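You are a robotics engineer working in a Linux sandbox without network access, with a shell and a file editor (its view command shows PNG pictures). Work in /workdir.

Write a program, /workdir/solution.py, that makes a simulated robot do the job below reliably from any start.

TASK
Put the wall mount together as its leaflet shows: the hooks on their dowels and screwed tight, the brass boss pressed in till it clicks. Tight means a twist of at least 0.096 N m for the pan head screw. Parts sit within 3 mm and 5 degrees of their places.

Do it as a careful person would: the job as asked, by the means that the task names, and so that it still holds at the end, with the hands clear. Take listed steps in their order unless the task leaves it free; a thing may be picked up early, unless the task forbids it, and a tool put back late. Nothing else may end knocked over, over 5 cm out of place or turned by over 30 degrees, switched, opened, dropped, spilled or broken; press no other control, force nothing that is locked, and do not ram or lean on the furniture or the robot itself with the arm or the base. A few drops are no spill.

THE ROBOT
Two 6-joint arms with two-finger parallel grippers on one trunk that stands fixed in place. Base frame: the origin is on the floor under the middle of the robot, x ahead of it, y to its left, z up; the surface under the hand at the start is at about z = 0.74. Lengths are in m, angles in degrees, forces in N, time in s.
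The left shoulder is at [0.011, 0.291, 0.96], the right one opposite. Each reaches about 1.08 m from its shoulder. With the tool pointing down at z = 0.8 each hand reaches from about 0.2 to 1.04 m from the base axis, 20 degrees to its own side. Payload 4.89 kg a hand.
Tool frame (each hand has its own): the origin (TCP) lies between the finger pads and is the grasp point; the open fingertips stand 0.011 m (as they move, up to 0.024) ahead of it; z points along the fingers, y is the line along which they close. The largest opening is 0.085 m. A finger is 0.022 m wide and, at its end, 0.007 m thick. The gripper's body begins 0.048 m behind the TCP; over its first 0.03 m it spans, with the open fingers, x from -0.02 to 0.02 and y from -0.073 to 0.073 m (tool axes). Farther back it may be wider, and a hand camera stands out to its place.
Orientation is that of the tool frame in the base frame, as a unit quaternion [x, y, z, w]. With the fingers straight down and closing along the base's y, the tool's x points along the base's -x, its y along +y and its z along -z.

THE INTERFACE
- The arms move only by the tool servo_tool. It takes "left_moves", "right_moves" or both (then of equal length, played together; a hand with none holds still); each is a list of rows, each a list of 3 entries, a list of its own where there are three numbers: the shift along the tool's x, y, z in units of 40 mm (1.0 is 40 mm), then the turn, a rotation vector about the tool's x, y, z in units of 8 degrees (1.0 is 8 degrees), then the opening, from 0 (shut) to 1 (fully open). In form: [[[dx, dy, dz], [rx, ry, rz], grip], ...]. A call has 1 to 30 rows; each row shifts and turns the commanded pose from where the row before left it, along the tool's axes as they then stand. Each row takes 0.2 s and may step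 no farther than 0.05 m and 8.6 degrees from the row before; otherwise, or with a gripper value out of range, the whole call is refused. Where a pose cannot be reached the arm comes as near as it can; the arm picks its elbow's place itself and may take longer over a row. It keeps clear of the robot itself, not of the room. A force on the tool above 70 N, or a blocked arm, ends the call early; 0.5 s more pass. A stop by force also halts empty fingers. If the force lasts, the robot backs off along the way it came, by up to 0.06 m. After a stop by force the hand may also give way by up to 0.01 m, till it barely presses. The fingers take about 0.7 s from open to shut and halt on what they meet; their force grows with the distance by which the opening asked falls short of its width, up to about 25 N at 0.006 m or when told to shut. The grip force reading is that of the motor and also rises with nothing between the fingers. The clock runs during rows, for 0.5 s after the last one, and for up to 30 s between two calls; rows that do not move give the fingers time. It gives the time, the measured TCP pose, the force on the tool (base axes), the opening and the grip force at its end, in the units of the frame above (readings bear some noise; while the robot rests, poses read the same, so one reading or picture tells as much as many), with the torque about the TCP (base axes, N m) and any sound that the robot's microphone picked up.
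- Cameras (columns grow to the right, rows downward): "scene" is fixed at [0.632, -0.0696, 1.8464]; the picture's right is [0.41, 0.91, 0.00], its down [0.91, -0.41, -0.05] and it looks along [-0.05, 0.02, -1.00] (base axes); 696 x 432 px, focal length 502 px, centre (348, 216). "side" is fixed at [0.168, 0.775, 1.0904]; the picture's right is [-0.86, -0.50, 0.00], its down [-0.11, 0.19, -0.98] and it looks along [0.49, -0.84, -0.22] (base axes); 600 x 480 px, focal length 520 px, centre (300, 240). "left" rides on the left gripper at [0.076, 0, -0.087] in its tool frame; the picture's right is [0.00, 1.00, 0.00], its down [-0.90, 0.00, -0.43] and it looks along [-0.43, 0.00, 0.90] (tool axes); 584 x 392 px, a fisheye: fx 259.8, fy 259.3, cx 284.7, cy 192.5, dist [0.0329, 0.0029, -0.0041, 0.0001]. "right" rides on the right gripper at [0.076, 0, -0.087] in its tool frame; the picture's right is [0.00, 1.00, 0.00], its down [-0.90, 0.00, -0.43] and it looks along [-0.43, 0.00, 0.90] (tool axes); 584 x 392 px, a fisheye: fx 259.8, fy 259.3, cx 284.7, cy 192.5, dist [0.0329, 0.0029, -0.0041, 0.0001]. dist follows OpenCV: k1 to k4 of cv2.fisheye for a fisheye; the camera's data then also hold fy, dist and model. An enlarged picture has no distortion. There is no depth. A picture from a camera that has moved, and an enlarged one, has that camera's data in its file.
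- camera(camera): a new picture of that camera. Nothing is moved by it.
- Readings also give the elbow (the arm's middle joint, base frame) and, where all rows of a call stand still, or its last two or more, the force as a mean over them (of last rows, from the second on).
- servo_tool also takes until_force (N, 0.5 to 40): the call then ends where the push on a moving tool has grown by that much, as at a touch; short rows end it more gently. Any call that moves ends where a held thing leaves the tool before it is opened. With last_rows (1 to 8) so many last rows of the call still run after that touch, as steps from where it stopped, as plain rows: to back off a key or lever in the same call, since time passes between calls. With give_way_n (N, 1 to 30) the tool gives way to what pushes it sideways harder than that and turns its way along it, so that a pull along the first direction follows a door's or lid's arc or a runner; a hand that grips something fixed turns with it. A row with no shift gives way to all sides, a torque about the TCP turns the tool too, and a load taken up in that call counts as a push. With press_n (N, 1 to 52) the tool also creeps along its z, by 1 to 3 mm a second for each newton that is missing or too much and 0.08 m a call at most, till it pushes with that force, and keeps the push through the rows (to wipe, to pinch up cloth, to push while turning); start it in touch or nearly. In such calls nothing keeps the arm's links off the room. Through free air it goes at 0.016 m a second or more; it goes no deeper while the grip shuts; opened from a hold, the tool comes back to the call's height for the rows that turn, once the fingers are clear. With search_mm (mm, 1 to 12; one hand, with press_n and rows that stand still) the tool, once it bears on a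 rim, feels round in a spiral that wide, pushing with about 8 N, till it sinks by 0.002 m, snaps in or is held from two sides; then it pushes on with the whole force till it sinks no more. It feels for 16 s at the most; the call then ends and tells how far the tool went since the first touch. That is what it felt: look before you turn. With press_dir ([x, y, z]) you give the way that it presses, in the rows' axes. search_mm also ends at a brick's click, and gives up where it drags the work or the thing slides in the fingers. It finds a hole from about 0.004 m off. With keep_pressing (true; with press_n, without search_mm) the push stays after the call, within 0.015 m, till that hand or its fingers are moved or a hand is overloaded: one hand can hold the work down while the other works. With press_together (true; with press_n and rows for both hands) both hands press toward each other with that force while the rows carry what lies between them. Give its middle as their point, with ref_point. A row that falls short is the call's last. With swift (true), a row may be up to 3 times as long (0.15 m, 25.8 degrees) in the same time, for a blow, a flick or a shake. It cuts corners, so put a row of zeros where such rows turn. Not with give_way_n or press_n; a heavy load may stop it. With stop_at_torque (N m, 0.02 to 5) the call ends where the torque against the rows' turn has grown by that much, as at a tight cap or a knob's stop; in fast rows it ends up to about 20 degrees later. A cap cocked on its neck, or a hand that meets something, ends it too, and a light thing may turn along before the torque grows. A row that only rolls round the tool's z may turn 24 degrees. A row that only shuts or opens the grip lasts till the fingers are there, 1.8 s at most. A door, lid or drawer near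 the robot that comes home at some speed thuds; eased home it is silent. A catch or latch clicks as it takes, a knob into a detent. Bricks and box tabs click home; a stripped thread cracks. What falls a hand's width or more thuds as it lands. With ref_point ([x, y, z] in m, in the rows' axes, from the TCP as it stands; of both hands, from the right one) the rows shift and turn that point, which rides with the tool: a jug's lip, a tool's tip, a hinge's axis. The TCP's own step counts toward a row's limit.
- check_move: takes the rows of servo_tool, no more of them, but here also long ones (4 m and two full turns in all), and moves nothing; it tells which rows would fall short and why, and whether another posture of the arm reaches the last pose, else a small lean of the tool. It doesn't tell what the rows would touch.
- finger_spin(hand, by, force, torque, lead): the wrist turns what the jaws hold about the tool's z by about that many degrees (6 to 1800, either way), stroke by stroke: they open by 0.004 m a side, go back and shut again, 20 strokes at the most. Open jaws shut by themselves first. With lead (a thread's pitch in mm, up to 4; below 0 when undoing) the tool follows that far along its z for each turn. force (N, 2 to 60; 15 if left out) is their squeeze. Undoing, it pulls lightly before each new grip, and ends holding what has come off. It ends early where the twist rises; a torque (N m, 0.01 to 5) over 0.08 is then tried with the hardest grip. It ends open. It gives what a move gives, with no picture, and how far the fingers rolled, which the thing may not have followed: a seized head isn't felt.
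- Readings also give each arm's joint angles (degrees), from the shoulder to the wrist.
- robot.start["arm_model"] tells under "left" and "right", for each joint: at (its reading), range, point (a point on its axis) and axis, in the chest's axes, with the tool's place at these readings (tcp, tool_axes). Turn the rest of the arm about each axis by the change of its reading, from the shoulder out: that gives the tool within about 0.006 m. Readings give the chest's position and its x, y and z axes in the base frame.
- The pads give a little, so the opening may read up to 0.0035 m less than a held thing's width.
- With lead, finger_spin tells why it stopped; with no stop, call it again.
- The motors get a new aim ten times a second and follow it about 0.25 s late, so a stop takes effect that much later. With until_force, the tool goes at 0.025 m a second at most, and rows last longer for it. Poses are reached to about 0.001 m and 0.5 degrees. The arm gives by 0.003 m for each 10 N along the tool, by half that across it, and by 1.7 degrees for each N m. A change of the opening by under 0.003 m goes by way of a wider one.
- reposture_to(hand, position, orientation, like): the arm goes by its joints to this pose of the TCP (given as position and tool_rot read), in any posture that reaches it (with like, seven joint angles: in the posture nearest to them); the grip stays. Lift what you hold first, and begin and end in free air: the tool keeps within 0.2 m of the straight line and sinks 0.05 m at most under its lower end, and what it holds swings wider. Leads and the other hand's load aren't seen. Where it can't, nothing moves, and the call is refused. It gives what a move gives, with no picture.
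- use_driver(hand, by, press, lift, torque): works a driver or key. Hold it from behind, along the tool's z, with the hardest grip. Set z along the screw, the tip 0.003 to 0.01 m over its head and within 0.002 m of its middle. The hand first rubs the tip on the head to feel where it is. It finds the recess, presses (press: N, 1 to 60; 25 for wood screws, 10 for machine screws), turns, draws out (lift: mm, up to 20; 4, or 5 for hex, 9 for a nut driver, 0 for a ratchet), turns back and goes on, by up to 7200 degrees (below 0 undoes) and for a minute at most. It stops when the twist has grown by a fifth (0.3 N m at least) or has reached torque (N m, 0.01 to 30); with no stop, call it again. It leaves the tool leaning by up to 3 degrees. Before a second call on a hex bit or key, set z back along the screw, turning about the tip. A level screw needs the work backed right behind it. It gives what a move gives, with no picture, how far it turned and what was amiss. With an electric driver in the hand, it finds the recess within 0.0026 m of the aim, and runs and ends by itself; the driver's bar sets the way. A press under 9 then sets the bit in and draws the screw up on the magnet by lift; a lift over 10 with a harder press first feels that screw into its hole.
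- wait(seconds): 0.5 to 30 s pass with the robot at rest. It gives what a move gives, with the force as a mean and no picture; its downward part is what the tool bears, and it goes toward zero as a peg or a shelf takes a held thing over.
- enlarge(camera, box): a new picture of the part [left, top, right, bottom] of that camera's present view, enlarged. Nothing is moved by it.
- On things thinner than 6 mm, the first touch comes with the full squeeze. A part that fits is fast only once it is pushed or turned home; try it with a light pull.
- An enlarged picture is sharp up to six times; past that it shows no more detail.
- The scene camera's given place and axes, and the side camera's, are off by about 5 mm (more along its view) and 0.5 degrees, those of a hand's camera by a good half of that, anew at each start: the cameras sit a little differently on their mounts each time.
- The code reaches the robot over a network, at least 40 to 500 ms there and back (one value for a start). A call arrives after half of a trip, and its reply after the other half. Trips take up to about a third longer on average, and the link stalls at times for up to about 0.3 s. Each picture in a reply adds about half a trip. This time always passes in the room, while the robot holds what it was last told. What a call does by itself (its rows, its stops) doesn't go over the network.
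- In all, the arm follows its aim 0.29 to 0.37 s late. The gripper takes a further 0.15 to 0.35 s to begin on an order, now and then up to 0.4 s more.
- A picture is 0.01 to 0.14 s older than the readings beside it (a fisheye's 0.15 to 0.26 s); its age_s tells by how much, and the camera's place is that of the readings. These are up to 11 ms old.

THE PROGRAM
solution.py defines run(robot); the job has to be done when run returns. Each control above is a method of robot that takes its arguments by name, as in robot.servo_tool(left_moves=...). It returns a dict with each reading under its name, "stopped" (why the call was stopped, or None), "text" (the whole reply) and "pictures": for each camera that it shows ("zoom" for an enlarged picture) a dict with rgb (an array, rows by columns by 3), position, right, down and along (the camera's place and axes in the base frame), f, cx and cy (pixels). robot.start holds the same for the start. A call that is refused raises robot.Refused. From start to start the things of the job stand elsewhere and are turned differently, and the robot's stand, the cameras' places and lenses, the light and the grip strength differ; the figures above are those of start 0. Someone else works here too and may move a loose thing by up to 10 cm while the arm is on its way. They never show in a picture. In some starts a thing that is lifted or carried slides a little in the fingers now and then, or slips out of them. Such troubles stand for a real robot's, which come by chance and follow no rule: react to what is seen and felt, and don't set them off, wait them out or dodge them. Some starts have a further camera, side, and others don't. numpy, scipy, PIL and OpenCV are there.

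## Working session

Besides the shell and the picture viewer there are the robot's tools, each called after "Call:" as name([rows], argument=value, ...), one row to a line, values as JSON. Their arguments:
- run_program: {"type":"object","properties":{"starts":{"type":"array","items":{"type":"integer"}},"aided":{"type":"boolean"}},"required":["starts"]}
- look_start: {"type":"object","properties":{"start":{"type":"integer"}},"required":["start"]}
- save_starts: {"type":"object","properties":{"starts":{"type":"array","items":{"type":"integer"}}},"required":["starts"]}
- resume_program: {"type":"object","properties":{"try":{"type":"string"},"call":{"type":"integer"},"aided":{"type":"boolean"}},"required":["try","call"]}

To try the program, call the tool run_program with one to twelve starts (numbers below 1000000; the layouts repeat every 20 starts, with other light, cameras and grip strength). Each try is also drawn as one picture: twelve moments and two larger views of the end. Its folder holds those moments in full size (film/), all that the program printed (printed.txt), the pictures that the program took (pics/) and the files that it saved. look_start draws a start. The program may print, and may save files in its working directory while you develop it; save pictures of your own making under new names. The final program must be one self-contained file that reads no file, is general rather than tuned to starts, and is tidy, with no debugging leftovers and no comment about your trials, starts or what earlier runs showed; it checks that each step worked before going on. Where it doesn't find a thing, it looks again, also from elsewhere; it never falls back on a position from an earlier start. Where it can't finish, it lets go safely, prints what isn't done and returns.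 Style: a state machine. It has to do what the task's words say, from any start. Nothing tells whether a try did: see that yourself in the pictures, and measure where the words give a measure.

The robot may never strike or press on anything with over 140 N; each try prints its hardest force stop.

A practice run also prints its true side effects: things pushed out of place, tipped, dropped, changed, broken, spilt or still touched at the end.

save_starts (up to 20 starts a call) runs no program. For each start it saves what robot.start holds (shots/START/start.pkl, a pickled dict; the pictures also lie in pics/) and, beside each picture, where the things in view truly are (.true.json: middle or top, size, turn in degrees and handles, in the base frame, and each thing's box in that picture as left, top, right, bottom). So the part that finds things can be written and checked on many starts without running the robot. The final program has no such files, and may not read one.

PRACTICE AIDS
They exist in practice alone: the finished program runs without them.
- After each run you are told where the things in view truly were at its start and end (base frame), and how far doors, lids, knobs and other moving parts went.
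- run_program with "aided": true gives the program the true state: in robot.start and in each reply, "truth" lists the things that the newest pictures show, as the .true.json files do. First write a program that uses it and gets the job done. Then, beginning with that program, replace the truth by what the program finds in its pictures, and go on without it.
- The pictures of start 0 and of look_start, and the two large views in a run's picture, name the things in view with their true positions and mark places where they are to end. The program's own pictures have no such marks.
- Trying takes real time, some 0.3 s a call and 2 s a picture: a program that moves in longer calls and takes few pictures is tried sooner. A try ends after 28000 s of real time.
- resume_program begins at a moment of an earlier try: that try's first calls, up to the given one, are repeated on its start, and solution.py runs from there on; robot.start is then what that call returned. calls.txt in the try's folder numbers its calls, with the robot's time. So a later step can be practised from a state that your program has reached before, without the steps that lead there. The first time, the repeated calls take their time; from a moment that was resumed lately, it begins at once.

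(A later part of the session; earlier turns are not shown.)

```bash
cd /workdir && cat src/p4.py
```

```text
# ---------------------------------------------------------------- moving and looking

class Mishap(Exception):
    """Something did not go as planned; the step in hand has to be taken up again."""


class Hands:
    """Moves the arms and takes their pictures."""

    def __init__(self, robot):
        self.robot = robot
        self.arms = [Arm(name, robot.start) for name in ("left", "right")]
        self.workplace = None
        self.heard = ""

    def other(self, arm):
        return self.arms[arm is self.arms[0]]

    def call(self, control, **arguments):
        reply = getattr(self.robot, control)(**arguments)
        for arm in self.arms:
            arm.read(reply)
        self.heard += reply["text"]
        return reply

    def follow(self, arm, poses, **options):
        """Send the hand through the poses and let it come to rest; tells why it stopped short, if it did."""
        steps = [inverse(before) @ pose for before, pose in zip([arm.aim, *poses], poses)] + [np.eye(4)]
        rows = [[(place_of(step) / 0.04).tolist(), (turn_vector(step) / 8).tolist(), arm.opening / FULL_OPENING]
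                for step in steps]
        for first in range(0, len(rows), 30):
            stopped = self.call("servo_tool", **{arm.name + "_moves": rows[first:first + 30]}, **options)["stopped"]
            if stopped:
                return stopped
        arm.aim = [arm.aim, *poses][-1]
        return None

    def move(self, arm, poses):
        stopped = self.follow(arm, poses)
        if stopped or np.linalg.norm(place_of(arm.pose) - place_of(arm.aim)) > 0.015:
            arm.aim = arm.pose
            raise Mishap(f"the {arm.name} hand did not get through: {stopped}")
        self.check_hold(arm)

    def check_hold(self, arm):
        if arm.grasp and not arm.opening and not arm.holds():
            raise Mishap(f"the {arm.grasp.part.kind.name} has left the fingers")

    def go(self, arm, goal, step=0.02):
        """Move in a straight line."""
        self.move(arm, arm.between(arm.aim, goal, step, 8))

    def travel(self, arm, goal):
        """Move over whatever is in the way, with the other arm out of it."""
        other = self.other(arm)
        route = Room(self.workplace).route(arm, goal)
        if route is None:
            raise Mishap(f"the {arm.name} hand finds no way")
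        if goal is not arm.rest and too_close(arm, route, other, other.aim):
            self.travel(other, other.rest)
        self.move(arm, route)

    def settle(self, arm, goal, tolerance):
        """Go to the pose and take out what the readings show to be left over."""
        self.go(arm, goal)
        for _ in range(4):
            error = goal @ inverse(arm.pose)
            miss = place_of(goal) - place_of(arm.pose)
            if np.linalg.norm(miss * (1, 1, 0.5)) < tolerance and np.linalg.norm(turn_vector(error)) < 0.35:
                break
            arm.aim = placed(turn(turn_vector(error), -0.7) @ goal, place_of(goal) - 0.7 * miss)
            self.go(arm, goal)

    def lower(self, arm, level, force, step):
        """Go straight down to this height of the tool; tells whether something stopped the hand before."""
        goal = raised(arm.aim, level - arm.aim[2, 3])
        before = arm.force[2]
        stopped = self.follow(arm, arm.between(arm.aim, goal, step, 8), until_force=force)
        if stopped:
            arm.aim = raised(goal, arm.pose[2, 3] - level - max(arm.force[2] - before, 0) * GIVE)
        self.check_hold(arm)
        return bool(stopped)

    def grip(self, arm, opening):
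        arm.opening = opening
        self.follow(arm, [])

    def look(self, arm, point, span):
        """An enlarged view, about span wide at the point, from this arm's camera."""
        lens, local = arm.lens, carry(inverse(arm.pose @ CAMERA), point)
        size = np.array(lens["rgb"].shape[1::-1])
        angle = math.atan2(math.hypot(*local[:2]), local[2])
        centre = (lens["cx"], lens["cy"]) + lens["f"] * angle * (1 + lens["dist"][0] * angle ** 2) * unit(local[:2])
        half = np.clip(lens["f"] * math.atan(span / 2 / np.linalg.norm(local)), size[0] / 12, 160)
        centre = np.clip(centre, half + 1, size - half - 1)
        reply = self.robot.enlarge(camera=arm.name, box=np.r_[centre - half, centre + half].tolist())
        return View(reply["pictures"]["zoom"], arm.mount, [(each.pose, hand_boxes(each.width)) for each in self.arms])

    def look_from(self, point, heading, slope, distance, span):
        """A view of the point from whichever empty hand gets to that viewpoint more easily; None if neither does."""
        goal, room = viewpoint(point, heading, slope, distance), Room(self.workplace)
        arms = [arm for arm in self.arms if not arm.grasp and arm.reaches(goal)
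                and min(room.gaps(arm, goal, FULL_OPENING)) > 0.015 and room.route(arm, goal)]
        if not arms:
            return None, None
        arm = min(arms, key=lambda arm: awkwardness(arm, goal))
        arm.opening = FULL_OPENING
        self.travel(arm, goal)
        return arm, self.look(arm, point, span)

    def watch(self, arm, tool, points):
        """Bring the other hand to where it sees the points from the side while this hand is at that pose."""
        other, centre, room = self.other(arm), points.mean(0), Room(self.workplace)
        own_sight = unit(centre - place_of(tool @ CAMERA))
        things = self.workplace.things() + ([(arm.grasp.part.kind.shape, tool @ arm.grasp.held)] if arm.grasp else [])

        def merit(post):
            camera = post @ CAMERA
            eye, sight = place_of(camera), unit(centre - place_of(camera))
            if (sight @ camera[:3, 2] < 0.88 or not other.reaches(post) or too_close(arm, [tool], other, post)
                    or min(room.gaps(other, post, FULL_OPENING)) < 0.015):
                return -1.0
            hands = [(tool, hand_boxes(arm.width)), (post, hand_boxes(FULL_OPENING))]
            seen = 1 - (hidden(points, eye, things) | behind_hands(points, eye, hands)).mean()
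            return seen ** 2 * np.linalg.norm(np.cross(sight, own_sight)) * min(0.36 / np.linalg.norm(centre - eye), 1)

        posts = [viewpoint(centre, -other.side * heading, slope, distance)
                 for heading in (75, 90, 60, 105, 45, 120, 30) for slope in (55, 45) for distance in (0.34, 0.39)]
        best = max(posts, key=merit)
        if merit(best) > max(1.25 * merit(other.aim), 0):
            other.opening = FULL_OPENING
            self.travel(other, best)


def calibrate(hands, arm):
    """Find how this arm's camera sits on its hand, from views of the plaque's holes; gives the plaque's pose."""
    plaque, sightings = hands.workplace.plaque, []
    for heading, slope, distance in ((-70, 45, 0.26), (0, 15, 0.22), (55, 35, 0.23), (0, 48, 0.25),
                                     (-35, 25, 0.27), (-100, 30, 0.24)):
        centre = carry(plaque, BOSS_HOLE)
        goal = viewpoint(centre, arm.side * heading, slope, distance)
        if len({view for view, _, _ in sightings}) == 4 or not arm.reaches(goal):
            continue
        hands.travel(arm, goal)
        view = hands.look(arm, centre, 0.2)
        found = locate(view, PLAQUE, plaque, 0.012 if sightings else 0.03, (-1.5, 0, 1.5))
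        if found.score < 0.2:
            continue
        plaque = found.pose
        for hole, radius in PLAQUE_HOLES:
            seen = find_hole(view, carry(plaque, hole), radius, 2.5 * MM)
            if seen is not None:
                sightings.append((view, hole, view.project(seen)))
    if len(sightings) < 11:
        raise Mishap(f"the {arm.name} camera shows too few of the plaque's holes")

    def mount_and_plaque(x):
        return shift(x[:3] * MM) @ turn(x[3:6], 1), shift(x[6:9] * MM) @ plaque @ turn(Z, x[9])

    def misfit(x):
        mount, pose = mount_and_plaque(x)
        errors = [x[:6] / (3, 3, 3, 0.3, 0.3, 0.3), x[8:9] / 1.0]
        for view, hole, uv in sightings:
            view.remount(mount)
            errors.append((view.project(carry(pose, hole)) - uv) * view.pixel(carry(pose, hole)) / (0.2 * MM))
        return np.concatenate(errors)

    arm.mount, plaque = mount_and_plaque(least_squares(misfit, np.zeros(10), loss="soft_l1").x)
    return plaque


# ---------------------------------------------------------------- finding the parts

SURE = 0.4


def on_support(kind, pose, reach):
    """The freedom of a part that rests on something level."""
    spins = not kind.round or tilt_of(pose) > 12
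    return [reach / MM, reach / MM, 0, 0, 0, 6 * spins]


def refit(view, workplace, part, reach):
    """Fit a resting part again near where it was."""
    shape, others = part.kind.shape, workplace.things(but=part)
    if part.kind is DRIVERS and tilt_of(part.pose) < 12:
        bore = carry(workplace.board, STAND_SPOT) + STAND.high[2] * Z
        return fit([view], shape, part.pose, [1, 1, 0, 1, 1, 0], reach, frame=shift(bore), others=others)
    return fit([view], shape, part.pose, on_support(part.kind, part.pose, reach), reach, shift(part.middle), others=others)


def plausible(view, workplace, kind, pose):
    """Whether a part could be there: it has the right colour and is not inside something else."""
    body = carry(pose, 0.7 * kind.shape.cloud + 0.3 * kind.shape.middle)
    board = carry(workplace.board, lattice((-0.18, -0.42, BOARD), (0.13, 0.42, BOARD), 0.01))
    board = board[view.shows(board) & (workplace.floor(board) < workplace.board[2, 3] - 0.01)]
    if len(board) > 30 and not kind.redness[0] < view.redness(body) - view.redness(board) < kind.redness[1]:
        return False
    x, y, z = carry(inverse(workplace.board), body).T
    if ((x > 0.15) & (np.abs(y) < 0.2)).mean() > 0.5:
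        return False
    return not any(shape.inside(carry(inverse(other), body)).mean() > 0.15 for shape, other in workplace.things())


def look_over(hands, arm, view, centre, reach, fallen=()):
    """Bring the list of parts up to date: drop what has gone from this view, and search it for what is missing."""
    workplace = hands.workplace
    for part in [part for part in workplace.parts if part.loose]:
        found = refit(view, workplace, part, 3 * MM)
        if found.seen > 0.75 and found.score < 0.2:
            found = refit(hands.look(arm, part.middle, 3 * part.kind.shape.radius), workplace, part, 3 * MM)
            if found.score < 0.2:
                workplace.parts.remove(part)
    in_hand = [each.grasp.part for each in hands.arms if each.grasp]
    missing = {kind: kind.count - sum(part.kind is kind for part in workplace.parts + in_hand) for kind in KINDS}
    if not any(missing.values()):
        return
    for shape, pose in workplace.things():
        found = fit([view], shape, pose, [1.5, 1.5, 0, 0, 0, 0], 2 * MM)
        view.discount(visible_edges(view, shape, found.pose)[0], MM)
    for kind in KINDS:
        rests = kind.standing + (kind.fallen if kind in fallen else [])
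        guesses = scan(view, kind.shape, rests, workplace.spots(centre, reach, kind.grain), kind.grain, 8) \
            if missing[kind] else []
        guesses = [Part(kind, pose) for pose in guesses]
        fits = [found for found in (refit(view, workplace, part, kind.grain) for part in guesses) if found.seen > 0.45]
        for found in sorted(fits, key=lambda found: -found.score)[:4]:
            if not missing[kind] or found.score < 0.22 or not plausible(view, workplace, kind, found.pose):
                continue
            part = Part(kind, found.pose)
            found = refit(hands.look(arm, part.middle, 3 * kind.shape.radius), workplace, part, 2 * MM)
            if found.score > SURE and found.seen > 0.45:
                workplace.parts.append(Part(kind, found.pose))
                view.discount(visible_edges(view, kind.shape, found.pose)[0], MM)
                missing[kind] -= 1


@dataclass
class Mark:
    """What a part is aimed at: a hole's mouth, or the top of a part that stands in a hole."""
    centre: np.ndarray
    radius: float
    part: Part = None

    @property
    def outline(self):
        return self.centre + (self.radius + MM) * ring_of(12) + MM * Z

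    def find(self, view, others):
        if not self.part:
            return find_hole(view, self.centre, self.radius, 3.5 * MM)
        top = self.part.kind.shape.high[2] * Z
        found = fit([view], self.part.kind.shape, self.part.pose, [2, 2, 0, 0, 0, 0], 2.5 * MM,
                    floor=self.centre[2] - 8 * MM, others=others)
        return carry(found.pose, top) if found.score > 0.25 and found.seen > 0.4 else None


def fit_held(views, arm, others):
    """Find the part between the fingers, where it may have slid or swung."""
    grasp = arm.grasp
    shape, pose = grasp.part.kind.shape, arm.pose @ grasp.held
    frame = placed(arm.pose, carry(pose, grasp.part.kind.hold))
    best = fit(views, shape, pose, [2, 0.7, 2, 1, 4, 1], 2 * MM, frame, others=others)
    slides = sorted(itertools.product((0, -4, 4, -8, 8), (0, 4, -4, 8, 12), (0, -8, 8, -18, 18, -30, 30)),
                    key=lambda slide: np.linalg.norm(np.divide(slide, (4, 5, 9))))
    for x, z, swung in slides[1:70]:
        if best.score > 0.5:
            break
        guess = frame @ shift(x * MM, 0, z * MM) @ turn(Y, swung) @ inverse(frame) @ pose
        found = fit(views, shape, guess, [3, 1, 3, 2, 6, 2], 3 * MM, frame, others=others)
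        if found.score > best.score + 0.05:
            best = found
    return best
```

```bash
cd /workdir && cat src/p5.py src/tail.py
```

```text
# ---------------------------------------------------------------- the state machine

class State(enum.Enum):
    FIND_PLAQUE = enum.auto()
    CALIBRATE = enum.auto()
    SURVEY = enum.auto()
    NEXT_STEP = enum.auto()
    SEARCH = enum.auto()
    APPROACH = enum.auto()
    PICK = enum.auto()
    AIM = enum.auto()
    INSERT = enum.auto()
    RELEASE = enum.auto()
    PRESS = enum.auto()
    DRIVE = enum.auto()
    RECOVER = enum.auto()
    FINISH = enum.auto()
    DONE = enum.auto()


@dataclass(eq=False)
class Step:
    words: str
    kind: Kind
    side: int = None    # which of the two holes or screws
    part: Part = None   # what was fitted, once the step is done
    setbacks: int = 0

    @property
    def drives(self):
        return self.kind is DRIVERS and self.side is not None


SIDES = ("left", "right")
DOWEL_DEPTH, BOSS_DEPTH, SCREW_LENGTH = 15 * MM, 8 * MM, 24 * MM
TIGHT = 0.2             # N m; the task asks for 0.096 at least
MOST_SETBACKS = 8
TILES = [(-0.03, y) for y in (0.33, 0.11, -0.33, -0.11)]


class Assembly:
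    def __init__(self, robot):
        self.robot, self.hands, self.workplace = robot, Hands(robot), None
        self.steps = ([Step(f"put in the {SIDES[side]} dowel", DOWELS, side) for side in (1, 0)]
                      + [Step(f"put on the {SIDES[side]} hook", HOOKS, side) for side in (1, 0)]
                      + [Step(f"put in the {SIDES[side]} screw", SCREWS, side) for side in (0, 1)]
                      + [Step(f"tighten the {SIDES[side]} screw", DRIVERS, side) for side in (0, 1)]
                      + [Step("put the screwdriver back", DRIVERS), Step("press in the boss", BOSSES)])
        self.step = self.steps[0]
        self.grasp = self.seat = self.mark = self.last_seen = None
        self.calibrated, self.pecks, self.observer_shift = {}, 0, np.zeros(3)

    def run(self):
        state = State.FIND_PLAQUE
        while state is not State.DONE:
            try:
                state = getattr(self, state.name.lower())()
            except (Mishap, self.robot.Refused) as trouble:
                print(f"Setback while about to {self.step.words}: {trouble}")
                self.step.setbacks += 1
                state = State.FINISH if self.step.setbacks > MOST_SETBACKS else State.RECOVER

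    def fitted(self, kind, side):
        return next(step.part for step in self.steps if step.kind is kind and step.side == side)

    def target(self, step):
        """The seat of this step's part and the mark to aim it at."""
        plaque, board = self.workplace.plaque, self.workplace.board
        if step.kind is DOWELS:
            hole = carry(plaque, DOWEL_HOLES[step.side])
            return Seat(placed(plaque, hole - DOWEL_DEPTH * Z), DOWEL_DEPTH, 7 * MM), Mark(hole, 4.17 * MM)
        if step.kind is HOOKS:
            dowel, proud = self.fitted(DOWELS, step.side), DOWEL.high[2] - DOWEL_DEPTH
            top = carry(dowel.pose, DOWEL.high[2] * Z)
            return Seat(placed(plaque, (*top[:2], plaque[2, 3])), proud, 8 * MM, spins=[0]), Mark(top, 4 * MM, dowel)
        if step.kind is SCREWS:
            bore = carry(self.fitted(HOOKS, step.side).pose, HOOK_BORE)
            return Seat(placed(plaque, bore - HOOK_BORE[2] * Z), HOOK_BORE[2], 6 * MM), Mark(bore, 2.75 * MM)
        if step.kind is BOSSES:
            hole = carry(plaque, BOSS_HOLE)
            return Seat(placed(plaque, hole - BOSS_DEPTH * Z), BOSS_DEPTH, 4 * MM), Mark(hole, 6.27 * MM)
        if step.drives:
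            screw = self.fitted(SCREWS, step.side)
            head = carry(screw.pose, SCREW.high[2] * Z)
            return Seat(placed(plaque, head), 0, 0, lean=8), Mark(head, 4.5 * MM, screw)
        foot = carry(board, STAND_SPOT)
        return Seat(placed(board, foot), STAND.high[2], 0.03, spins=[0]), Mark(foot + STAND.high[2] * Z, 3.7 * MM)

    def find_plaque(self):
        """Get a first idea of the plaque's place from the fixed cameras."""
        spots, best = lattice((0.35, -0.3, 0.7705), (0.9, 0.25, 0.7705), 0.008), Fit(None, 0, 0)
        for camera in ("scene", "side"):
            if best.score < 0.35 and camera in self.robot.start["pictures"]:
                view = View(self.robot.camera(camera=camera)["pictures"][camera])
                guesses = scan(view, PLAQUE, [turn(Z, heading) for heading in (-8, -4, 0, 4, 8)], spots, 0.008, 4)
                fits = [fit([view], PLAQUE, guess, [8, 8, 0, 0, 0, 4], 6 * MM) for guess in guesses]
                best = max([best, *fits], key=lambda found: found.score)
        if best.score < 0.3:
            for arm in self.hands.arms:
                self.hands.go(arm, raised(arm.rest, 0.02 * self.step.setbacks), 0.045)
            raise Mishap("the plaque is not to be seen")
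        self.workplace = self.hands.workplace = Workplace(best.pose)
        self.workplace.parts.append(Part(DRIVERS, best.pose @ shift(STAND_SPOT)))
        return State.CALIBRATE

    def calibrate(self):
        workplace = self.workplace
        for arm in self.hands.arms[::-1]:
            if arm not in self.calibrated:
                self.calibrated[arm] = workplace.board = workplace.plaque = calibrate(self.hands, arm)
        left, right = (self.calibrated[arm] for arm in self.hands.arms)
        workplace.board = workplace.plaque = placed(left, (place_of(left) + place_of(right)) / 2)
        workplace.parts[0].pose = workplace.board @ shift(STAND_SPOT)
        return State.SURVEY

    def look_around(self, centre, heading, slope, distance, fallen=()):
        arm, view = self.hands.look_from(centre, heading, slope, distance, 0.86 * distance)
        if view:
            look_over(self.hands, arm, view, centre, 0.55 * distance, fallen)

    def survey(self):
        for x, y in TILES:
            self.look_around(carry(self.workplace.board, (x, y, BOARD)), 0, 22, 0.43)
        return State.NEXT_STEP

    def loose_parts(self):
        return [part for part in self.workplace.parts if part.kind is self.step.kind and part.loose]

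    def next_step(self):
        waiting = [step for step in self.steps if not step.part]
        if not waiting:
            return State.FINISH
        self.step, self.pecks = waiting[0], 0
        self.seat, self.mark = self.target(self.step)
        if self.grasp and self.grasp.arm.grasp:
            if not complete(self.grasp, self.seat, Room(self.workplace)):
                raise Mishap("the part can't be taken there as it is held")
            return State.AIM
        if not self.loose_parts():
            return State.SEARCH
        self.grasp = plan_grasp(self.workplace, self.hands.arms, self.loose_parts(), self.seat)
        if not self.grasp:
            raise Mishap(f"no grasp takes the {self.step.kind.name} there")
        return State.APPROACH

    def search(self):
        """Look for the part that is wanted: where it was last seen, then all over from one side after another."""
        board, kind = self.workplace.board, self.step.kind
        lookouts = [(self.last_seen, heading, slope, 0.34) for heading, slope in ((0, 15), (60, 30), (-60, 30))
                    if self.last_seen is not None]
        for heading in (-50, 50, 0):
            lookouts += [(carry(board, (x, y, BOARD)), heading, 25, 0.4) for x, y in TILES]
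        lookouts += [(carry(board, (x, y, BOARD)), 0, 15, 0.4)
                     for x, y in ((0.2, 0.36), (0, 0.5), (-0.2, 0.3), (-0.2, 0), (-0.2, -0.3), (0, -0.5), (0.2, -0.36))]
        for lookout in lookouts:
            self.look_around(*lookout, fallen=[kind])
            if self.loose_parts():
                return State.NEXT_STEP
        self.step.setbacks += MOST_SETBACKS // 2
        raise Mishap(f"the {kind.name} is not to be found")

    def approach(self):
        """Hover over the part and see that it, and what is round it, are still as they were."""
        hands, workplace, grasp = self.hands, self.workplace, self.grasp
        arm, part = grasp.arm, grasp.part
        self.last_seen = part.middle
        arm.opening = grasp.width + FINGER_PLAY
        hands.travel(arm, raised(part.pose @ inverse(grasp.held), grasp.hover))
        look_over(hands, arm, hands.look(arm, part.middle, 0.24), part.middle, 0.13)
        if part not in workplace.parts:
            return State.NEXT_STEP
        found = refit(hands.look(arm, part.middle, 2.6 * part.kind.shape.radius), workplace, part, 3 * MM)
        if found.score < 0.25:
            workplace.parts.remove(part)
            raise Mishap(f"the {part.kind.name} is not where it was")
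        part.pose = found.pose
        if Room(workplace).leeway(arm, part.pose @ inverse(grasp.held), arm.opening, grasp.hover) < MM:
            raise Mishap(f"there is no room for the fingers at the {part.kind.name}")
        return State.PICK

    def pick(self):
        hands, grasp = self.hands, self.grasp
        arm, part = grasp.arm, grasp.part
        tool = part.pose @ inverse(grasp.held)
        hands.settle(arm, raised(tool, grasp.hover - 0.012), 1.2 * MM)
        if hands.lower(arm, tool[2, 3], 5, 5 * MM) and arm.pose[2, 3] > tool[2, 3] + 2 * MM:
            raise Mishap(f"the fingers met something at the {part.kind.name}")
        hands.grip(arm, 0)
        self.workplace.parts.remove(part)
        grasp.held = inverse(arm.pose) @ part.pose
        grasp.held[1, 3] -= carry(grasp.held, part.kind.hold)[1]
        arm.grasp = grasp
        hands.check_hold(arm)
        hands.go(arm, raised(arm.aim, 0.012), 6 * MM)
        return State.AIM

    def hover(self):
        """A pose over the seat from which the hand's own camera sees the mark past the part."""
        grasp, room = self.grasp, Room(self.workplace)
        arm, over = grasp.arm, seat_tool(self.seat, grasp, self.seat.depth + 0.016)
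        across = over[:3, 1] * np.sign(over[:3, 1] @ (arm.side * Y - 0.3 * X))
        away = unit((place_of(over) - place_of(over @ CAMERA)) * (1, 1, 0))
        options = [shift(way * reach * MM) @ over for reach in (0, 12, 18, 24, 32) for way in (across, away, -across)]

        def covered(tool):
            if not arm.reaches(tool) or min(room.gaps(arm, tool, arm.width, loaded=True)) < 6 * MM:
                return 2.0
            eye, things = place_of(tool @ CAMERA), self.workplace.things() + [(grasp.part.kind.shape, tool @ grasp.held)]
            rim = self.mark.centre + 1.3 * (self.mark.outline - self.mark.centre)
            return (hidden(rim, eye, things) | behind_hands(rim, eye, [(tool, hand_boxes(arm.width))])).mean()

        return min(options, key=covered)

    def aim(self):
        """Carry the part over its seat and see both at once, with this hand's camera and from the side."""
        hands, workplace, grasp, mark = self.hands, self.workplace, self.grasp, self.mark
        arm, shape = grasp.arm, grasp.part.kind.shape
        tool = self.hover()
        hands.travel(arm, tool)
        body = carry(tool @ grasp.held, shape.cloud[shape.cloud[:, 2] < 0.075])
        body = body[::max(len(body) // 40, 1)]
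        facing = -hands.other(arm).side * Y
        hands.watch(arm, tool, np.vstack([mark.outline] * 3 + [body - 2 * shape.high[1] * facing]))
        both = np.vstack([mark.outline, body])
        centre, span = (both.min(0) + both.max(0)) / 2, np.linalg.norm(np.ptp(both, axis=0)) + 0.015
        views = [hands.look(each, centre, span) for each in (arm, hands.other(arm))]
        others = workplace.things(but=mark.part) + [(shape, arm.pose @ grasp.held)]
        here, there = (mark.find(view, others) for view in views)
        if here is None and there is None:
            raise Mishap("the place for the part is not to be seen")
        if here is not None and there is not None and np.linalg.norm(here - there) < 3 * MM:
            self.observer_shift = here - there
        views[1].displace(self.observer_shift)
        seen = here if here is not None else there + self.observer_shift
        self.seat.pose, mark.centre = shift(seen - mark.centre) @ self.seat.pose, seen
        found = fit_held(views, arm, workplace.things())
        if found.score < 0.25:
            raise Mishap(f"the {grasp.part.kind.name} is not to be made out between the fingers")
        grasp.held = inverse(arm.pose) @ found.pose
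        return State.DRIVE if self.step.drives else State.INSERT

    def insert(self):
        """Lower the part into its seat; where it lands on the rim, lift it and try again close by."""
        hands, grasp, seat = self.hands, self.grasp, self.seat
        arm = grasp.arm
        rim = seat_tool(seat, grasp, seat.depth)
        for _ in range(3):
            wander = 0.3 * MM * math.sqrt(max(self.pecks - 1, 0)) * turn(Z, 137.5 * self.pecks)[:3, 0]
            self.pecks += 1
            hands.settle(arm, shift(wander) @ raised(rim, 3 * MM), 0.5 * MM)
            hands.lower(arm, rim[2, 3] - 4 * MM, 3, 1.2 * MM)
            if arm.pose[2, 3] < rim[2, 3] - 2.2 * MM:
                home = seat_tool(seat, grasp, grasp.short)
                hands.lower(arm, home[2, 3] - 1.5 * MM * (not grasp.short), 4, 2 * MM)
                return State.RELEASE
            hands.go(arm, raised(arm.aim, 4 * MM))
        if self.pecks % 12 == 0:
            raise Mishap(f"the {grasp.part.kind.name} does not go in")
        return State.AIM

    def let_go(self, arm):
        grasp = arm.grasp
        grasp.part.pose = arm.pose @ grasp.held
        self.hands.grip(arm, grasp.width + FINGER_PLAY)
        arm.grasp, self.last_seen = None, grasp.part.middle
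        self.hands.go(arm, raised(arm.aim, grasp.hover), 0.012)

    def release(self):
        self.let_go(self.grasp.arm)
        return self.check(pressed=False)

    def check(self, pressed):
        """See how the part sits, and go on, press it home, or take it for loose again."""
        hands, workplace, part, arm = self.hands, self.workplace, self.grasp.part, self.grasp.arm
        shape = part.kind.shape
        middle = carry(self.seat.pose, shape.middle)
        views = [hands.look(each, middle, 2.6 * shape.radius) for each in (arm, hands.other(arm))]
        views[1].displace(self.observer_shift)
        freedom = [1, 1, 4, 1.5, 1.5, 2 * (not part.kind.round)]
        fits = [fit(views, shape, raised(self.seat.pose, height), freedom, 2.5 * MM, others=workplace.things(but=part))
                for height in np.arange(0, self.seat.depth + MM, 4 * MM)[:4]]
        found = max(fits, key=lambda found: found.score)
        proud = found.pose[2, 3] - self.seat.pose[2, 3]
        if part in workplace.parts:
            workplace.parts.remove(part)
        if found.score < 0.22:
            raise Mishap(f"the {part.kind.name} has not stayed in its place")
        part.pose = found.pose
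        workplace.parts.append(part)
        if proud > 1.5 * MM and part.kind is SCREWS:
            raise Mishap("the screw has not dropped to its pilot hole")
        if part.kind is not DRIVERS and not pressed and (proud > 1.5 * MM or part.kind is BOSSES):
            return State.PRESS
        part.loose, self.step.part = part.kind is DRIVERS, part
        return State.NEXT_STEP

    def press(self):
        """Push the part home with the shut fingertips."""
        hands, part, arm = self.hands, self.grasp.part, self.grasp.arm
        room, top = Room(self.workplace, but=part), part.kind.shape.high[2] + fingertip(0)
        home = place_of(self.seat.pose) + top * Z
        tools = [placed(pointing(heading, lean), home) for lean in (0, 10) for heading in range(-165, 180, 15)]
        tools = [tool for tool in tools if room.leeway(arm, tool, 0, 0.03) > 4 * MM]
        if not tools:
            raise Mishap(f"there is no room to press the {part.kind.name}")
        tool = min(tools, key=lambda tool: np.linalg.norm(turn_vector(inverse(arm.aim) @ tool)) + 5 * tilt_of(tool @ DOWN))
        hands.grip(arm, 0)
        over = raised(tool, part.pose[2, 3] - self.seat.pose[2, 3] + 5 * MM)
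        hands.travel(arm, raised(over, 0.012))
        hands.settle(arm, over, MM)
        hands.heard = ""
        hands.lower(arm, home[2] - 0.02, 35 if part.kind is BOSSES else 12, 1.5 * MM)
        hands.go(arm, raised(tool, 0.04), 8 * MM)
        hands.grip(arm, 0.05)
        return self.check(pressed=True)

    def drive(self):
        """Set the bit over the screw's head and turn the screw till it is tight."""
        hands, arm, screw = self.hands, self.grasp.arm, self.mark.part
        hands.settle(arm, seat_tool(self.seat, self.grasp, 5 * MM), 0.8 * MM)
        for _ in range(4):
            reply = hands.call("use_driver", hand=arm.name, by=7200, press=10, lift=4, torque=TIGHT)
            arm.aim = arm.pose
            hands.check_hold(arm)
            if reply["stopped"]:
                break
        hands.go(arm, raised(arm.aim, 0.02), 8 * MM)
        screw.pose = raised(screw.pose, -0.013)
        self.step.part = screw
        return State.NEXT_STEP

    def recover(self):
        """Get the hands clear after a setback, and find out where things stand."""
        for arm in self.hands.arms:
            if arm.grasp and not arm.holds():
                self.last_seen = carry(arm.pose @ arm.grasp.held, arm.grasp.part.kind.shape.middle)
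                arm.opening, arm.grasp = arm.grasp.width + FINGER_PLAY, None
                self.hands.grip(arm, arm.opening)
            if arm.pose[2, 3] < 0.95:
                self.hands.go(arm, raised(arm.aim, 0.03), 0.01)
        if not self.workplace:
            return State.FIND_PLAQUE
        return State.NEXT_STEP if len(self.calibrated) == 2 else State.CALIBRATE

    def finish(self):
        for arm in self.hands.arms:
            if self.workplace and not arm.grasp:
                self.hands.travel(arm, arm.rest)
        for step in self.steps:
            if not step.part:
                print(f"Not done: {step.words}")
        return State.DONE


def run(robot):
    Assembly(robot).run()


# ======================= development logging (not in the final program)
import pickle as _pk, time as _tm, traceback as _tb, os as _os
np.set_printoptions(precision=2, suppress=True, linewidth=250)
_L = open("log.txt", "w", buffering=1); _S = {"t": 0.0, "n": 0, "truth": {}, "calls": 0}
_os.makedirs("v", exist_ok=True)
def _log(*a): print("%6.1f" % _S["t"], *a, file=_L)
_print = print
def print(*a, **k):
    if "file" not in k: _log("PRINT", *a)
    _print(*a, **k)
def _name(shape): return next((k for k, v in globals().items() if v is shape and k.isupper()), "fix")
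def _rel(p): return (np.asarray(p) - _S.get("origin", np.zeros(3))) * 1e3
class _Robot:
    def __init__(s, r): s._r = r; s.start = r.start; s.Refused = r.Refused
    def __getattr__(s, name):
        def f(**kw):
            o = getattr(s._r, name)(**kw); _S["calls"] += 1
            _S["t"] = o.get("time_s", _S["t"])
            if o.get("truth"): _S["truth"] = o["truth"]
            if name in ("enlarge", "camera"):
                _S["n"] += 1; _S["pic"] = list(o["pictures"].values())[0]; _S["cam"] = kw["camera"]
            else:
                h = kw.get("hand") or ("left" if "left_moves" in kw else "right")
                extra = {k: v for k, v in o.items() if not k.startswith(("left_", "right_", "chest", "time_s", "text", "pictures", "truth")) and v}
                opts = {k: v for k, v in kw.items() if not k.endswith("_moves")}
                _S["last"] = (h, "#%d %s %s n%d %s" % (_S["calls"], name[:6], h[0], len(kw.get(h + "_moves", [])), opts or ""), "at %s F%s w%.1f %s" % (_rel(o[h + "_position"]), np.array(o[h + "_wrist_force"]), o[h + "_grip_width"] * 1e3, extra or ""))
                _log("   ", *_S["last"][1:])
                if name != "servo_tool": _log(o["text"].replace("\n", " | ")[:1500])
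            return o
        return f
_vi = View.__init__
def _vinit(s, picture, *a, **k):
    _vi(s, picture, *a, **k); s.n = _S["n"]; s.rgb = picture["rgb"]
    _pk.dump((dict(picture, rgb=cv2.imencode(".jpg", picture["rgb"], [cv2.IMWRITE_JPEG_QUALITY, 96, cv2.IMWRITE_JPEG_SAMPLING_FACTOR, cv2.IMWRITE_JPEG_SAMPLING_FACTOR_444])[1]), a), open("v/%03d.pkl" % s.n, "wb"))
    _log("    pic", s.n, _S["cam"], "f%.0f" % s.f)
View.__init__ = _vinit
_FITS = []
_fit = fit
def fit(views, shape, pose, *a, **k):
    f = _fit(views, shape, pose, *a, **k); who = _tb.extract_stack(limit=2)[0].name
    _FITS.append(([v.n for v in views], _name(shape), f.pose, f.score, who, [v.eye.copy() for v in views]))
    if who not in ("look_over",) and (who not in ("refit", "locate") or f.score > 0.2):
        _log("      fit", who, _name(shape), [v.n for v in views], "%.2f seen %.2f" % (f.score, f.seen), "at", _rel(place_of(f.pose)), "d", (place_of(f.pose) - place_of(pose)) * 1e3, "dr", turn_vector(f.pose @ inverse(pose)))
    return f
_mf = Mark.find
def _mfind(s, view, others):
    r = _mf(s, view, others); _log("      mark", view.n, None if r is None else ((r - s.centre) * 1e3, _rel(r))); return r
Mark.find = _mfind
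_fo = Hands.follow
def _follow(s, arm, poses, **o):
    r = _fo(s, arm, poses, **o); g = [arm.aim, *poses][-1]
    _log("        err", (place_of(arm.pose) - place_of(g)) * 1e3, turn_vector(arm.pose @ inverse(g))); return r
Hands.follow = _follow
_cal = calibrate
def calibrate(hands, arm):
    p = _cal(hands, arm); _S["origin"] = place_of(p).round(3); _log("cal", arm.name, place_of(arm.mount) * 1e3, turn_vector(arm.mount), place_of(p) * 1e3, heading_of(p)); return p
def _wrap(name):
    g = getattr(Assembly, name)
    def f(s, *a):
        t = _tm.process_time(); _log("==", name.upper(), s.step.words)
        try: return g(s, *a)
        finally:
            if name in ("survey", "search"): _log("parts", [(p.kind.name, _rel(p.middle).round(0).tolist(), round(tilt_of(p.pose))) for p in s.workplace.parts])
            if name == "next_step" and s.grasp: _log("grasp", s.grasp.arm.name, "cost %.0f lean %.0f spin %.0f short %.0f" % (s.grasp.cost, tilt_of(s.grasp.held @ DOWN), s.grasp.spin, s.grasp.short * 1e3), _rel(s.grasp.part.middle))
            if name in ("release", "press", "drive", "aim", "recover") and _S["truth"]: _log("truth", [(t["name"].split()[-1], _rel(t["centre"]).round(0).tolist(), t["yaw"], t["tilt"]) for t in _S["truth"] if "wall" not in t["name"]])
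            if _tm.process_time() - t > 3: _log("cpu %.1f" % (_tm.process_time() - t))
            _pk.dump(_FITS, open("fits.pkl", "wb"))
    setattr(Assembly, name, f)
for _s in State:
    if _s is not State.DONE: _wrap(_s.name.lower())
def run(robot):
    try: Assembly(_Robot(robot)).run()
    except Exception: _log(_tb.format_exc()); _print(_tb.format_exc()[-600:])
    _print("time", _S["t"], "pics", _S["n"])
```

```bash
cd /workdir && for s in 0 1; do echo "=== $s"; awk '/== DRIVE/{f=1} f' runs/010_start$s/log.txt | grep -v time_s | cut -c1-420 | head -60; done
```

```text
=== 0
 311.4 == DRIVE tighten the left screw
 313.7     #205 servo_ r n2  at [-41.1  74.2 176.3] F[ 0.3 -0.4 -0.6] w27.9 {"right joints allow a turn about the tool's z of": [150.0, -200.0]}
 313.7         err [-0.26  0.76 -0.05] [ 0.37  0.04 -0.2 ]
 314.8     #206 servo_ r n2  at [-40.   73.7 177.2] F[-0.6 -0.2  0.3] w27.9 {"right joints allow a turn about the tool's z of": [150.0, -200.0]}
 314.8         err [0.84 0.26 0.85] [-0.09  0.27 -0.2 ]
 315.8     #207 servo_ r n2  at [-40.   73.7 176.8] F[ 0.1 -0.7 -1.2] w27.9 {"right joints allow a turn about the tool's z of": [150.0, -200.0]}
 315.8         err [0.84 0.26 0.45] [-0.21 -0.3   0.37]
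 316.9     #208 servo_ r n2  at [-40.6  72.5 176.5] F[ 0.1  0.  -1.8] w27.9 {"right joints allow a turn about the tool's z of": [150.0, -200.0]}
 316.9         err [ 0.24 -0.94  0.15] [ 0.48  0.04 -0.2 ]
 317.9     #209 servo_ r n2  at [-41.3  74.  176.3] F[ 0.1 -0.8  0.5] w27.9 {"right joints allow a turn about the tool's z of": [150.0, -200.0]}
 317.9         err [-0.46  0.56 -0.05] [-0.2  -0.18 -0.21]
 375.1     #210 use_dr r n0 {'hand': 'right', 'by': 7200, 'press': 10, 'lift': 4, 'torque': 0.2} at [-42.8  71.9 169.1] F[-0.5  0.7 -0.1] w27.9 {'turned': 684.0}
 427.1     #211 use_dr r n0 {'hand': 'right', 'by': 7200, 'press': 10, 'lift': 4, 'torque': 0.2} at [-44.   71.4 164.4] F[-0.1  0.5 -1.2] w27.9 {'turned': 919.0}
 455.8     #212 use_dr r n0 {'hand': 'right', 'by': 7200, 'press': 10, 'lift': 4, 'torque': 0.2} at [-42.5  71.1 156.4] F[ 0.4  0.6 -0.8] w27.4 {'stopped': 'the twist has grown', 'turned': 485.0}
 457.2     #213 servo_ r n4  at [-43.2  70.2 176.5] F[ 0.  -0.2 -0.7] w27.4 {"right joints allow a turn about the tool's z of": [100.0, -240.0]}
 457.2         err [-0.7 -0.9  0.1] [-0.11  0.04 -0.  ]
 457.2 truth [('dowel', [5.0, -71.0, 1.0], 34.0, 0), ('hook', [-11.0, -71.0, 37.0], -90.0, 0), ('dowel', [4.0, 73.0, 1.0], -11.0, 0), ('hook', [-11.0, 73.0, 37.0], -90.0, 0), ('screw', [-41.0, 73.0, 3.0], 142.0, 0), ('screw', [-40.0, -71.0, 14.0], 76.0, 0), ('boss', [-29.0, -335.0, -8.0], -14.0, 0), ('screwdriver', [-42.0, 70.0, 119.0], -126.0, 1), ('plaque', [-1.0, 1.0, -9.0], -90.0, 0)]
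 457.2 == NEXT_STEP tighten the left screw
 457.2 grasp right cost 28 lean 1 spin 0 short 0 [  64.64 -328.61   66.18]
 457.2 == AIM tighten the right screw
 460.6     #214 servo_ r n12  at [-41.  -82.4 187.7] F[ 1.  -0.2  0.1] w27.4 {"right joints allow a turn about the tool's z of": [160.0, -180.0]}
 460.6         err [-0.99  0.16  0.23] [-0.2   0.04 -0.21]
 460.6     pic 63 right f1204
 460.6     pic 64 left f1387
 460.6       fit find SCREW [63] 0.69 seen 1.00 at [-41.19 -71.03  -1.08] d [-0.98 -0.47  0.  ] dr [0. 0. 0.]
 460.6       mark 63 (array([-0.98, -0.47,  0.  ]), array([-41.3 , -71.03,  26.92]))
 460.6       fit find SCREW [64] 0.55 seen 1.00 at [-41.67 -71.44  -1.08] d [-1.45 -0.88  0.  ] dr [0. 0. 0.]
 460.6       mark 64 (array([-1.45, -0.88,  0.  ]), array([-41.77, -71.44,  26.92]))
 460.6       fit fit_held DRIVER [63, 64] 0.62 seen 0.59 at [-44.85 -81.37  44.22] d [-3.42  1.53  1.18] dr [0.62 1.8  0.03]
 460.6 truth [('dowel', [5.0, -71.0, 1.0], 34.0, 0), ('hook', [-11.0, -71.0, 37.0], -90.0, 0), ('dowel', [4.0, 73.0, 1.0], -11.0, 0), ('hook', [-11.0, 73.0, 37.0], -90.0, 0), ('screw', [-41.0, 73.0, 3.0], 142.0, 0), ('screw', [-40.0, -71.0, 14.0], 76.0, 0), ('boss', [-29.0, -335.0, -8.0], -14.0, 0), ('screwdriver', [-41.0, -82.0, 131.0], -86.0, 2), ('plaque', [-1.0, 1.0, -9.0], -90.0, 0)]
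 460.6 == DRIVE tighten the right screw
 462.9     #217 servo_ r n2  at [-42.5 -72.  175. ] F[ 0.2 -0.5  0.2] w27.4 {"right joints allow a turn about the tool's z of": [160.0, -190.0]}
 462.9         err [-0.42 -0.98 -0.45] [ 0.18  0.13 -0.18]
 463.9     #218 servo_ r n2  at [-42.8 -69.3 174.5] F[-0.3  0.  -0.6] w27.4 {"right joints allow a turn about the tool's z of": [160.0, -190.0]}
 463.9         err [-0.72  1.72 -0.95] [-0.4  -0.22  0.27]
 464.9     #219 servo_ r n2  at [-42.5 -71.9 176.3] F[ 0.4  0.4 -0.7] w27.4 {"right joints allow a turn about the tool's z of": [160.0, -190.0]}
 464.9         err [-0.42 -0.88  0.85] [ 0.18  0.13 -0.18]
 466.0     #220 servo_ r n2  at [-41.3 -71.3 176.2] F[ 0.  -0.6 -1.2] w27.4 {"right joints allow a turn about the tool's z of": [160.0, -190.0]}
 466.0         err [ 0.78 -0.28  0.75] [ 0.18  0.13 -0.18]
 467.0     #221 servo_ r n2  at [-43.  -71.9 175.5] F[-0.2 -0.3 -1.8] w27.4 {"right joints allow a turn about the tool's z of": [160.0, -190.0]}
 467.0         err [-0.92 -0.88  0.05] [-0.06 -0.44  0.39]
 535.8     #222 use_dr r n0 {'hand': 'right', 'by': 7200, 'press': 10, 'lift': 4, 'torque': 0.2} at [-48.5 -71.9 167.5] F[-0.6 -0.1 -0.4] w27.4 {'turned': 834.0}
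 588.1     #223 use_dr r n0 {'hand': 'right', 'by': 7200, 'press': 10, 'lift': 4, 'torque': 0.2} at [-49.1 -71.7 162.1] F[ 0.  -0.5 -1.7] w27.4 {'turned': 911.0}
 600.6     #224 use_dr r n0 {'hand': 'right', 'by': 7200, 'press': 10, 'lift': 4, 'torque': 0.2} at [-49.5 -70.9 155.5] F[0.6 0.2 1.1] w27.4 {'stopped': 'the twist has grown', 'turned': 173.0}
 602.0     #225 servo_ r n4  at [-50.  -70.7 175.3] F[-0.8 -0.3 -4.2] w27.4 {"right joints allow a turn about the tool's z of": [30.0, -310.0]}
 602.0         err [-0.5  0.2 -0.2] [ 0.15  0.21 -0.01]
 602.0 truth [('dowel', [2.0, -72.0, 18.0], 32.0, 5), ('hook', [-10.0, -69.0, 55.0], -91.0, 5), ('dowel', [4.0, 72.0, 9.0], -13.0, 5), ('hook', [-8.0, 75.0, 45.0], -92.0, 5), ('screw', [-41.0, 73.0, 14.0], 141.0, 5), ('screw', [-43.0, -71.0, 23.0], 66.0, 5), ('boss', [-29.0, -335.0, -8.0], -14.0, 0), ('screwdriver', [-47.0, -71.0, 119.0], 151.0, 4), ('plaque', [-2.0, -1.0, 4.0], -91.0, 5)]
 602.0 == NEXT_STEP tighten the right screw
 602.0 grasp right cost 38 lean 2 spin 0 short 0 [  64.64 -328.61   66.18]
 602.0 == AIM put the screwdriver back
 607.4     #226 servo_ r n20  at [  62.8 -344.   191.4] F[ 0.5 -0.9  0. ] w27.4 {"right joints allow a turn about the tool's z of": [180.0, -160.0]}
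 607.4         err [-0.29 -1.79  0.67] [-0.17  0.13  0.05]
 610.0     #227 servo_ l n9  at [  67.8 -160.9  197.8] F[ 0.3 -0.4 -0.6] w84.9 {"left joints allow a turn about the tool's z of": [110.0, -230.0]}
 610.0         err [ 3.2  -4.08 -6.46] [ 0.59  0.33 -0.01]
 610.0     pic 65 right f1191
 610.0     pic 66 left f1506
 610.0       mark 65 (array([-0.07,  0.07,  0.  ]), array([  63.81, -330.15,   31.19]))
 610.0       mark 66 (array([ 0.31, -1.36,  0.  ]), array([  64.19, -331.58,   31.19]))
 610.0       fit fit_held DRIVER [65, 66] 0.31 seen 0.51 at [  64.91 -344.12   48.39] d [1.65 0.43 0.92] dr [ 0.14 -0.56 -0.01]
 610.0       fit fit_held DRIVER [65, 66] 0.57 seen 0.51 at [  69.05 -344.18   48.5 ] d [5.63 0.37 5.03] dr [ 0.1  -3.24 -0.37]
=== 1
 382.4 == DRIVE tighten the left screw
 385.1     #230 servo_ r n2  at [-39.4  75.  176.4] F[-0.3  0.7 -1.1] w27.8 {"right joints allow a turn about the tool's z of": [150.0, -190.0]}
 385.1         err [-0.18  0.67 -1.16] [-0.13 -0.    0.07]
 386.2     #231 servo_ r n2  at [-38.2  74.2 177.2] F[ 0.2  0.2 -0.5] w27.8 {"right joints allow a turn about the tool's z of": [150.0, -190.0]}
 386.2         err [ 1.02 -0.13 -0.36] [-0.13  0.   -0.04]
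 387.5     #232 servo_ r n2  at [-39.   73.9 177.7] F[-0.1  0.4  0.5] w27.8 {"right joints allow a turn about the tool's z of": [150.0, -190.0]}
 387.5         err [ 0.22 -0.43  0.14] [-0.13 -0.    0.07]
 446.0     #233 use_dr r n0 {'hand': 'right', 'by': 7200, 'press': 10, 'lift': 4, 'torque': 0.2} at [-44.3  71.7 170.2] F[-0.4  0.5 -0.8] w27.8 {'turned': 664.0}
 500.0     #234 use_dr r n0 {'hand': 'right', 'by': 7200, 'press': 10, 'lift': 4, 'torque': 0.2} at [-44.2  71.  165.9] F[ 0.9 -0.4 -1.3] w27.8 {'turned': 907.0}
 529.1     #235 use_dr r n0 {'hand': 'right', 'by': 7200, 'press': 10, 'lift': 4, 'torque': 0.2} at [-44.1  71.3 157.2] F[ 0.3  0.4 -0.3] w27.8 {'stopped': 'the twist has grown', 'turned': 507.0}
 530.7     #236 servo_ r n4  at [-42.8  71.4 177.2] F[ 0.3 -0.1 -3.6] w27.8 {"right joints allow a turn about the tool's z of": [80.0, -260.0]}
 530.7         err [1.3 0.1 0. ] [-0.15  0.38 -0.01]
 530.7 truth [('dowel', [4.0, -68.0, 8.0], 57.0, 5), ('hook', [-10.0, -71.0, 45.0], -89.0, 5), ('dowel', [3.0, 76.0, 18.0], 147.0, 5), ('hook', [-10.0, 73.0, 55.0], -90.0, 5), ('screw', [-42.0, 75.0, 23.0], 114.0, 5), ('screw', [-40.0, -70.0, 24.0], 19.0, 5), ('boss', [-183.0, -100.0, -8.0], 9.0, 0), ('screwdriver', [-43.0, 74.0, 119.0], -151.0, 1), ('plaque', [-2.0, 4.0, 4.0], -90.0, 5)]
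 530.7 == NEXT_STEP tighten the left screw
 530.7 grasp right cost 27 lean 1 spin 0 short 0 [  66.3  -328.89   66.34]
 530.7 == AIM tighten the right screw
 534.4     #237 servo_ r n13  at [-37.5 -80.6 187.8] F[ 0.2 -0.2 -0.6] w27.8 {"right joints allow a turn about the tool's z of": [160.0, -180.0]}
 534.4         err [ 1.86  0.87 -0.56] [-0.13  0.35 -0.27]
 534.4     pic 65 right f1196
 534.4     pic 66 left f1391
 534.4       fit find SCREW [65] 0.02 seen 1.00 at [-40.44 -69.84  -0.91] d [ 0.22 -0.47  0.  ] dr [0. 0. 0.]
 534.4       mark 65 None
 534.4       fit find SCREW [66] 0.10 seen 1.00 at [-41.83 -67.15  -0.91] d [-1.17  2.22  0.  ] dr [0. 0. 0.]
 534.4       mark 66 None
 534.4 truth [('dowel', [-24.0, -92.0, 12.0], 75.0, 0), ('hook', [-39.0, -98.0, 48.0], -71.0, 0), ('dowel', [-71.0, 44.0, 12.0], 165.0, 0), ('hook', [-85.0, 39.0, 48.0], -73.0, 0), ('screw', [-114.0, 29.0, 14.0], 155.0, 0), ('screw', [-67.0, -107.0, 25.0], 37.0, 0), ('boss', [-183.0, -100.0, -8.0], 9.0, 0), ('screwdriver', [-59.0, -80.0, 134.0], -84.0, 31), ('plaque', [-52.0, -26.0, 2.0], -71.0, 0)]
 534.4 PRINT Setback while about to tighten the right screw: the place for the part is not to be seen
 534.4 == RECOVER tighten the right screw
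 534.4 truth [('dowel', [-24.0, -92.0, 12.0], 75.0, 0), ('hook', [-39.0, -98.0, 48.0], -71.0, 0), ('dowel', [-71.0, 44.0, 12.0], 165.0, 0), ('hook', [-85.0, 39.0, 48.0], -73.0, 0), ('screw', [-114.0, 29.0, 14.0], 155.0, 0), ('screw', [-67.0, -107.0, 25.0], 37.0, 0), ('boss', [-183.0, -100.0, -8.0], 9.0, 0), ('screwdriver', [-59.0, -80.0, 134.0], -84.0, 31), ('plaque', [-52.0, -26.0, 2.0], -71.0, 0)]
 534.4 == NEXT_STEP tighten the right screw
 534.4 grasp right cost 36 lean 1 spin 0 short 0 [  66.3  -328.89   66.34]
 534.4 == AIM tighten the right screw
 536.9     #240 servo_ r n2  at [-37.5 -80.6 187.6] F[ 0.8 -0.5 -1. ] w27.8 {"right joints allow a turn about the tool's z of": [160.0, -180.0]}
 536.9         err [ 1.86  0.87 -0.76] [-0.13  0.35 -0.27]
 536.9     pic 67 right f1194
 536.9     pic 68 left f1391
 536.9       fit find SCREW [67] 0.02 seen 1.00 at [-40.42 -69.85  -0.91] d [ 0.24 -0.48  0.  ] dr [0. 0. 0.]
 536.9       mark 67 None
 536.9       fit find SCREW [68] 0.13 seen 1.00 at [-41.76 -66.81  -0.91] d [-1.1   2.57  0.  ] dr [0. 0. 0.]
 536.9       mark 68 None
 536.9 truth [('dowel', [-24.0, -92.0, 12.0], 75.0, 0), ('hook', [-39.0, -98.0, 48.0], -71.0, 0), ('dowel', [-71.0, 44.0, 12.0], 165.0, 0), ('hook', [-85.0, 39.0, 48.0], -73.0, 0), ('screw', [-114.0, 29.0, 14.0], 155.0, 0), ('screw', [-67.0, -107.0, 25.0], 37.0, 0), ('boss', [-183.0, -100.0, -8.0], 9.0, 0), ('screwdriver', [-59.0, -80.0, 134.0], -84.0, 31), ('plaque', [-52.0, -26.0, 2.0], -71.0, 0)]
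 536.9 PRINT Setback while about to tighten the right screw: the place for the part is not to be seen
 536.9 == RECOVER tighten the right screw
 536.9 truth [('dowel', [-24.0, -92.0, 12.0], 75.0, 0), ('hook', [-39.0, -98.0, 48.0], -71.0, 0), ('dowel', [-71.0, 44.0, 12.0], 165.0, 0), ('hook', [-85.0, 39.0, 48.0], -73.0, 0), ('screw', [-114.0, 29.0, 14.0], 155.0, 0), ('screw', [-67.0, -107.0, 25.0], 37.0, 0), ('boss', [-183.0, -100.0, -8.0], 9.0, 0), ('screwdriver', [-59.0, -80.0, 134.0], -84.0, 31), ('plaque', [-52.0, -26.0, 2.0], -71.0, 0)]
 536.9 == NEXT_STEP tighten the right screw
 536.9 grasp right cost 45 lean 1 spin 0 short 0 [  66.3  -328.89   66.34]
 536.9 == AIM tighten the right screw
 539.4     #243 servo_ r n2  at [-37.5 -80.6 187.6] F[ 0.5  0.1 -0.2] w27.8 {"right joints allow a turn about the tool's z of": [160.0, -180.0]}
 539.4         err [ 1.86  0.87 -0.76] [-0.13  0.35 -0.27]
 539.4     pic 69 right f1194
 539.4     pic 70 left f1393
 539.4       fit find SCREW [69] 0.02 seen 1.00 at [-40.43 -69.85  -0.91] d [ 0.23 -0.47  0.  ] dr [0. 0. 0.]
 539.4       mark 69 None
 539.4       fit find SCREW [70] 0.07 seen 1.00 at [-42.22 -67.8   -0.91] d [-1.56  1.57  0.  ] dr [0. 0. 0.]
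 539.4       mark 70 None
 539.4 truth [('dowel', [-24.0, -92.0, 12.0], 75.0, 0), ('hook', [-39.0, -98.0, 48.0], -71.0, 0), ('dowel', [-71.0, 44.0, 12.0], 165.0, 0), ('hook', [-85.0, 39.0, 48.0], -73.0, 0), ('screw', [-114.0, 29.0, 14.0], 155.0, 0), ('screw', [-67.0, -107.0, 25.0], 37.0, 0), ('boss', [-183.0, -100.0, -8.0], 9.0, 0), ('screwdriver', [-59.0, -80.0, 134.0], -84.0, 31), ('plaque', [-52.0, -26.0, 2.0], -71.0, 0)]
 539.4 PRINT Setback while about to tighten the right screw: the place for the part is not to be seen
 539.4 == RECOVER tighten the right screw
 539.4 truth [('dowel', [-24.0, -92.0, 12.0], 75.0, 0), ('hook', [-39.0, -98.0, 48.0], -71.0, 0), ('dowel', [-71.0, 44.0, 12.0], 165.0, 0), ('hook', [-85.0, 39.0, 48.0], -73.0, 0), ('screw', [-114.0, 29.0, 14.0], 155.0, 0), ('screw', [-67.0, -107.0, 25.0], 37.0, 0), ('boss', [-183.0, -100.0, -8.0], 9.0, 0), ('screwdriver', [-59.0, -80.0, 134.0], -84.0, 31), ('plaque', [-52.0, -26.0, 2.0], -71.0, 0)]
 539.4 == NEXT_STEP tighten the right screw
 539.4 grasp right cost 54 lean 1 spin 0 short 0 [  66.3  -328.89   66.34]
```

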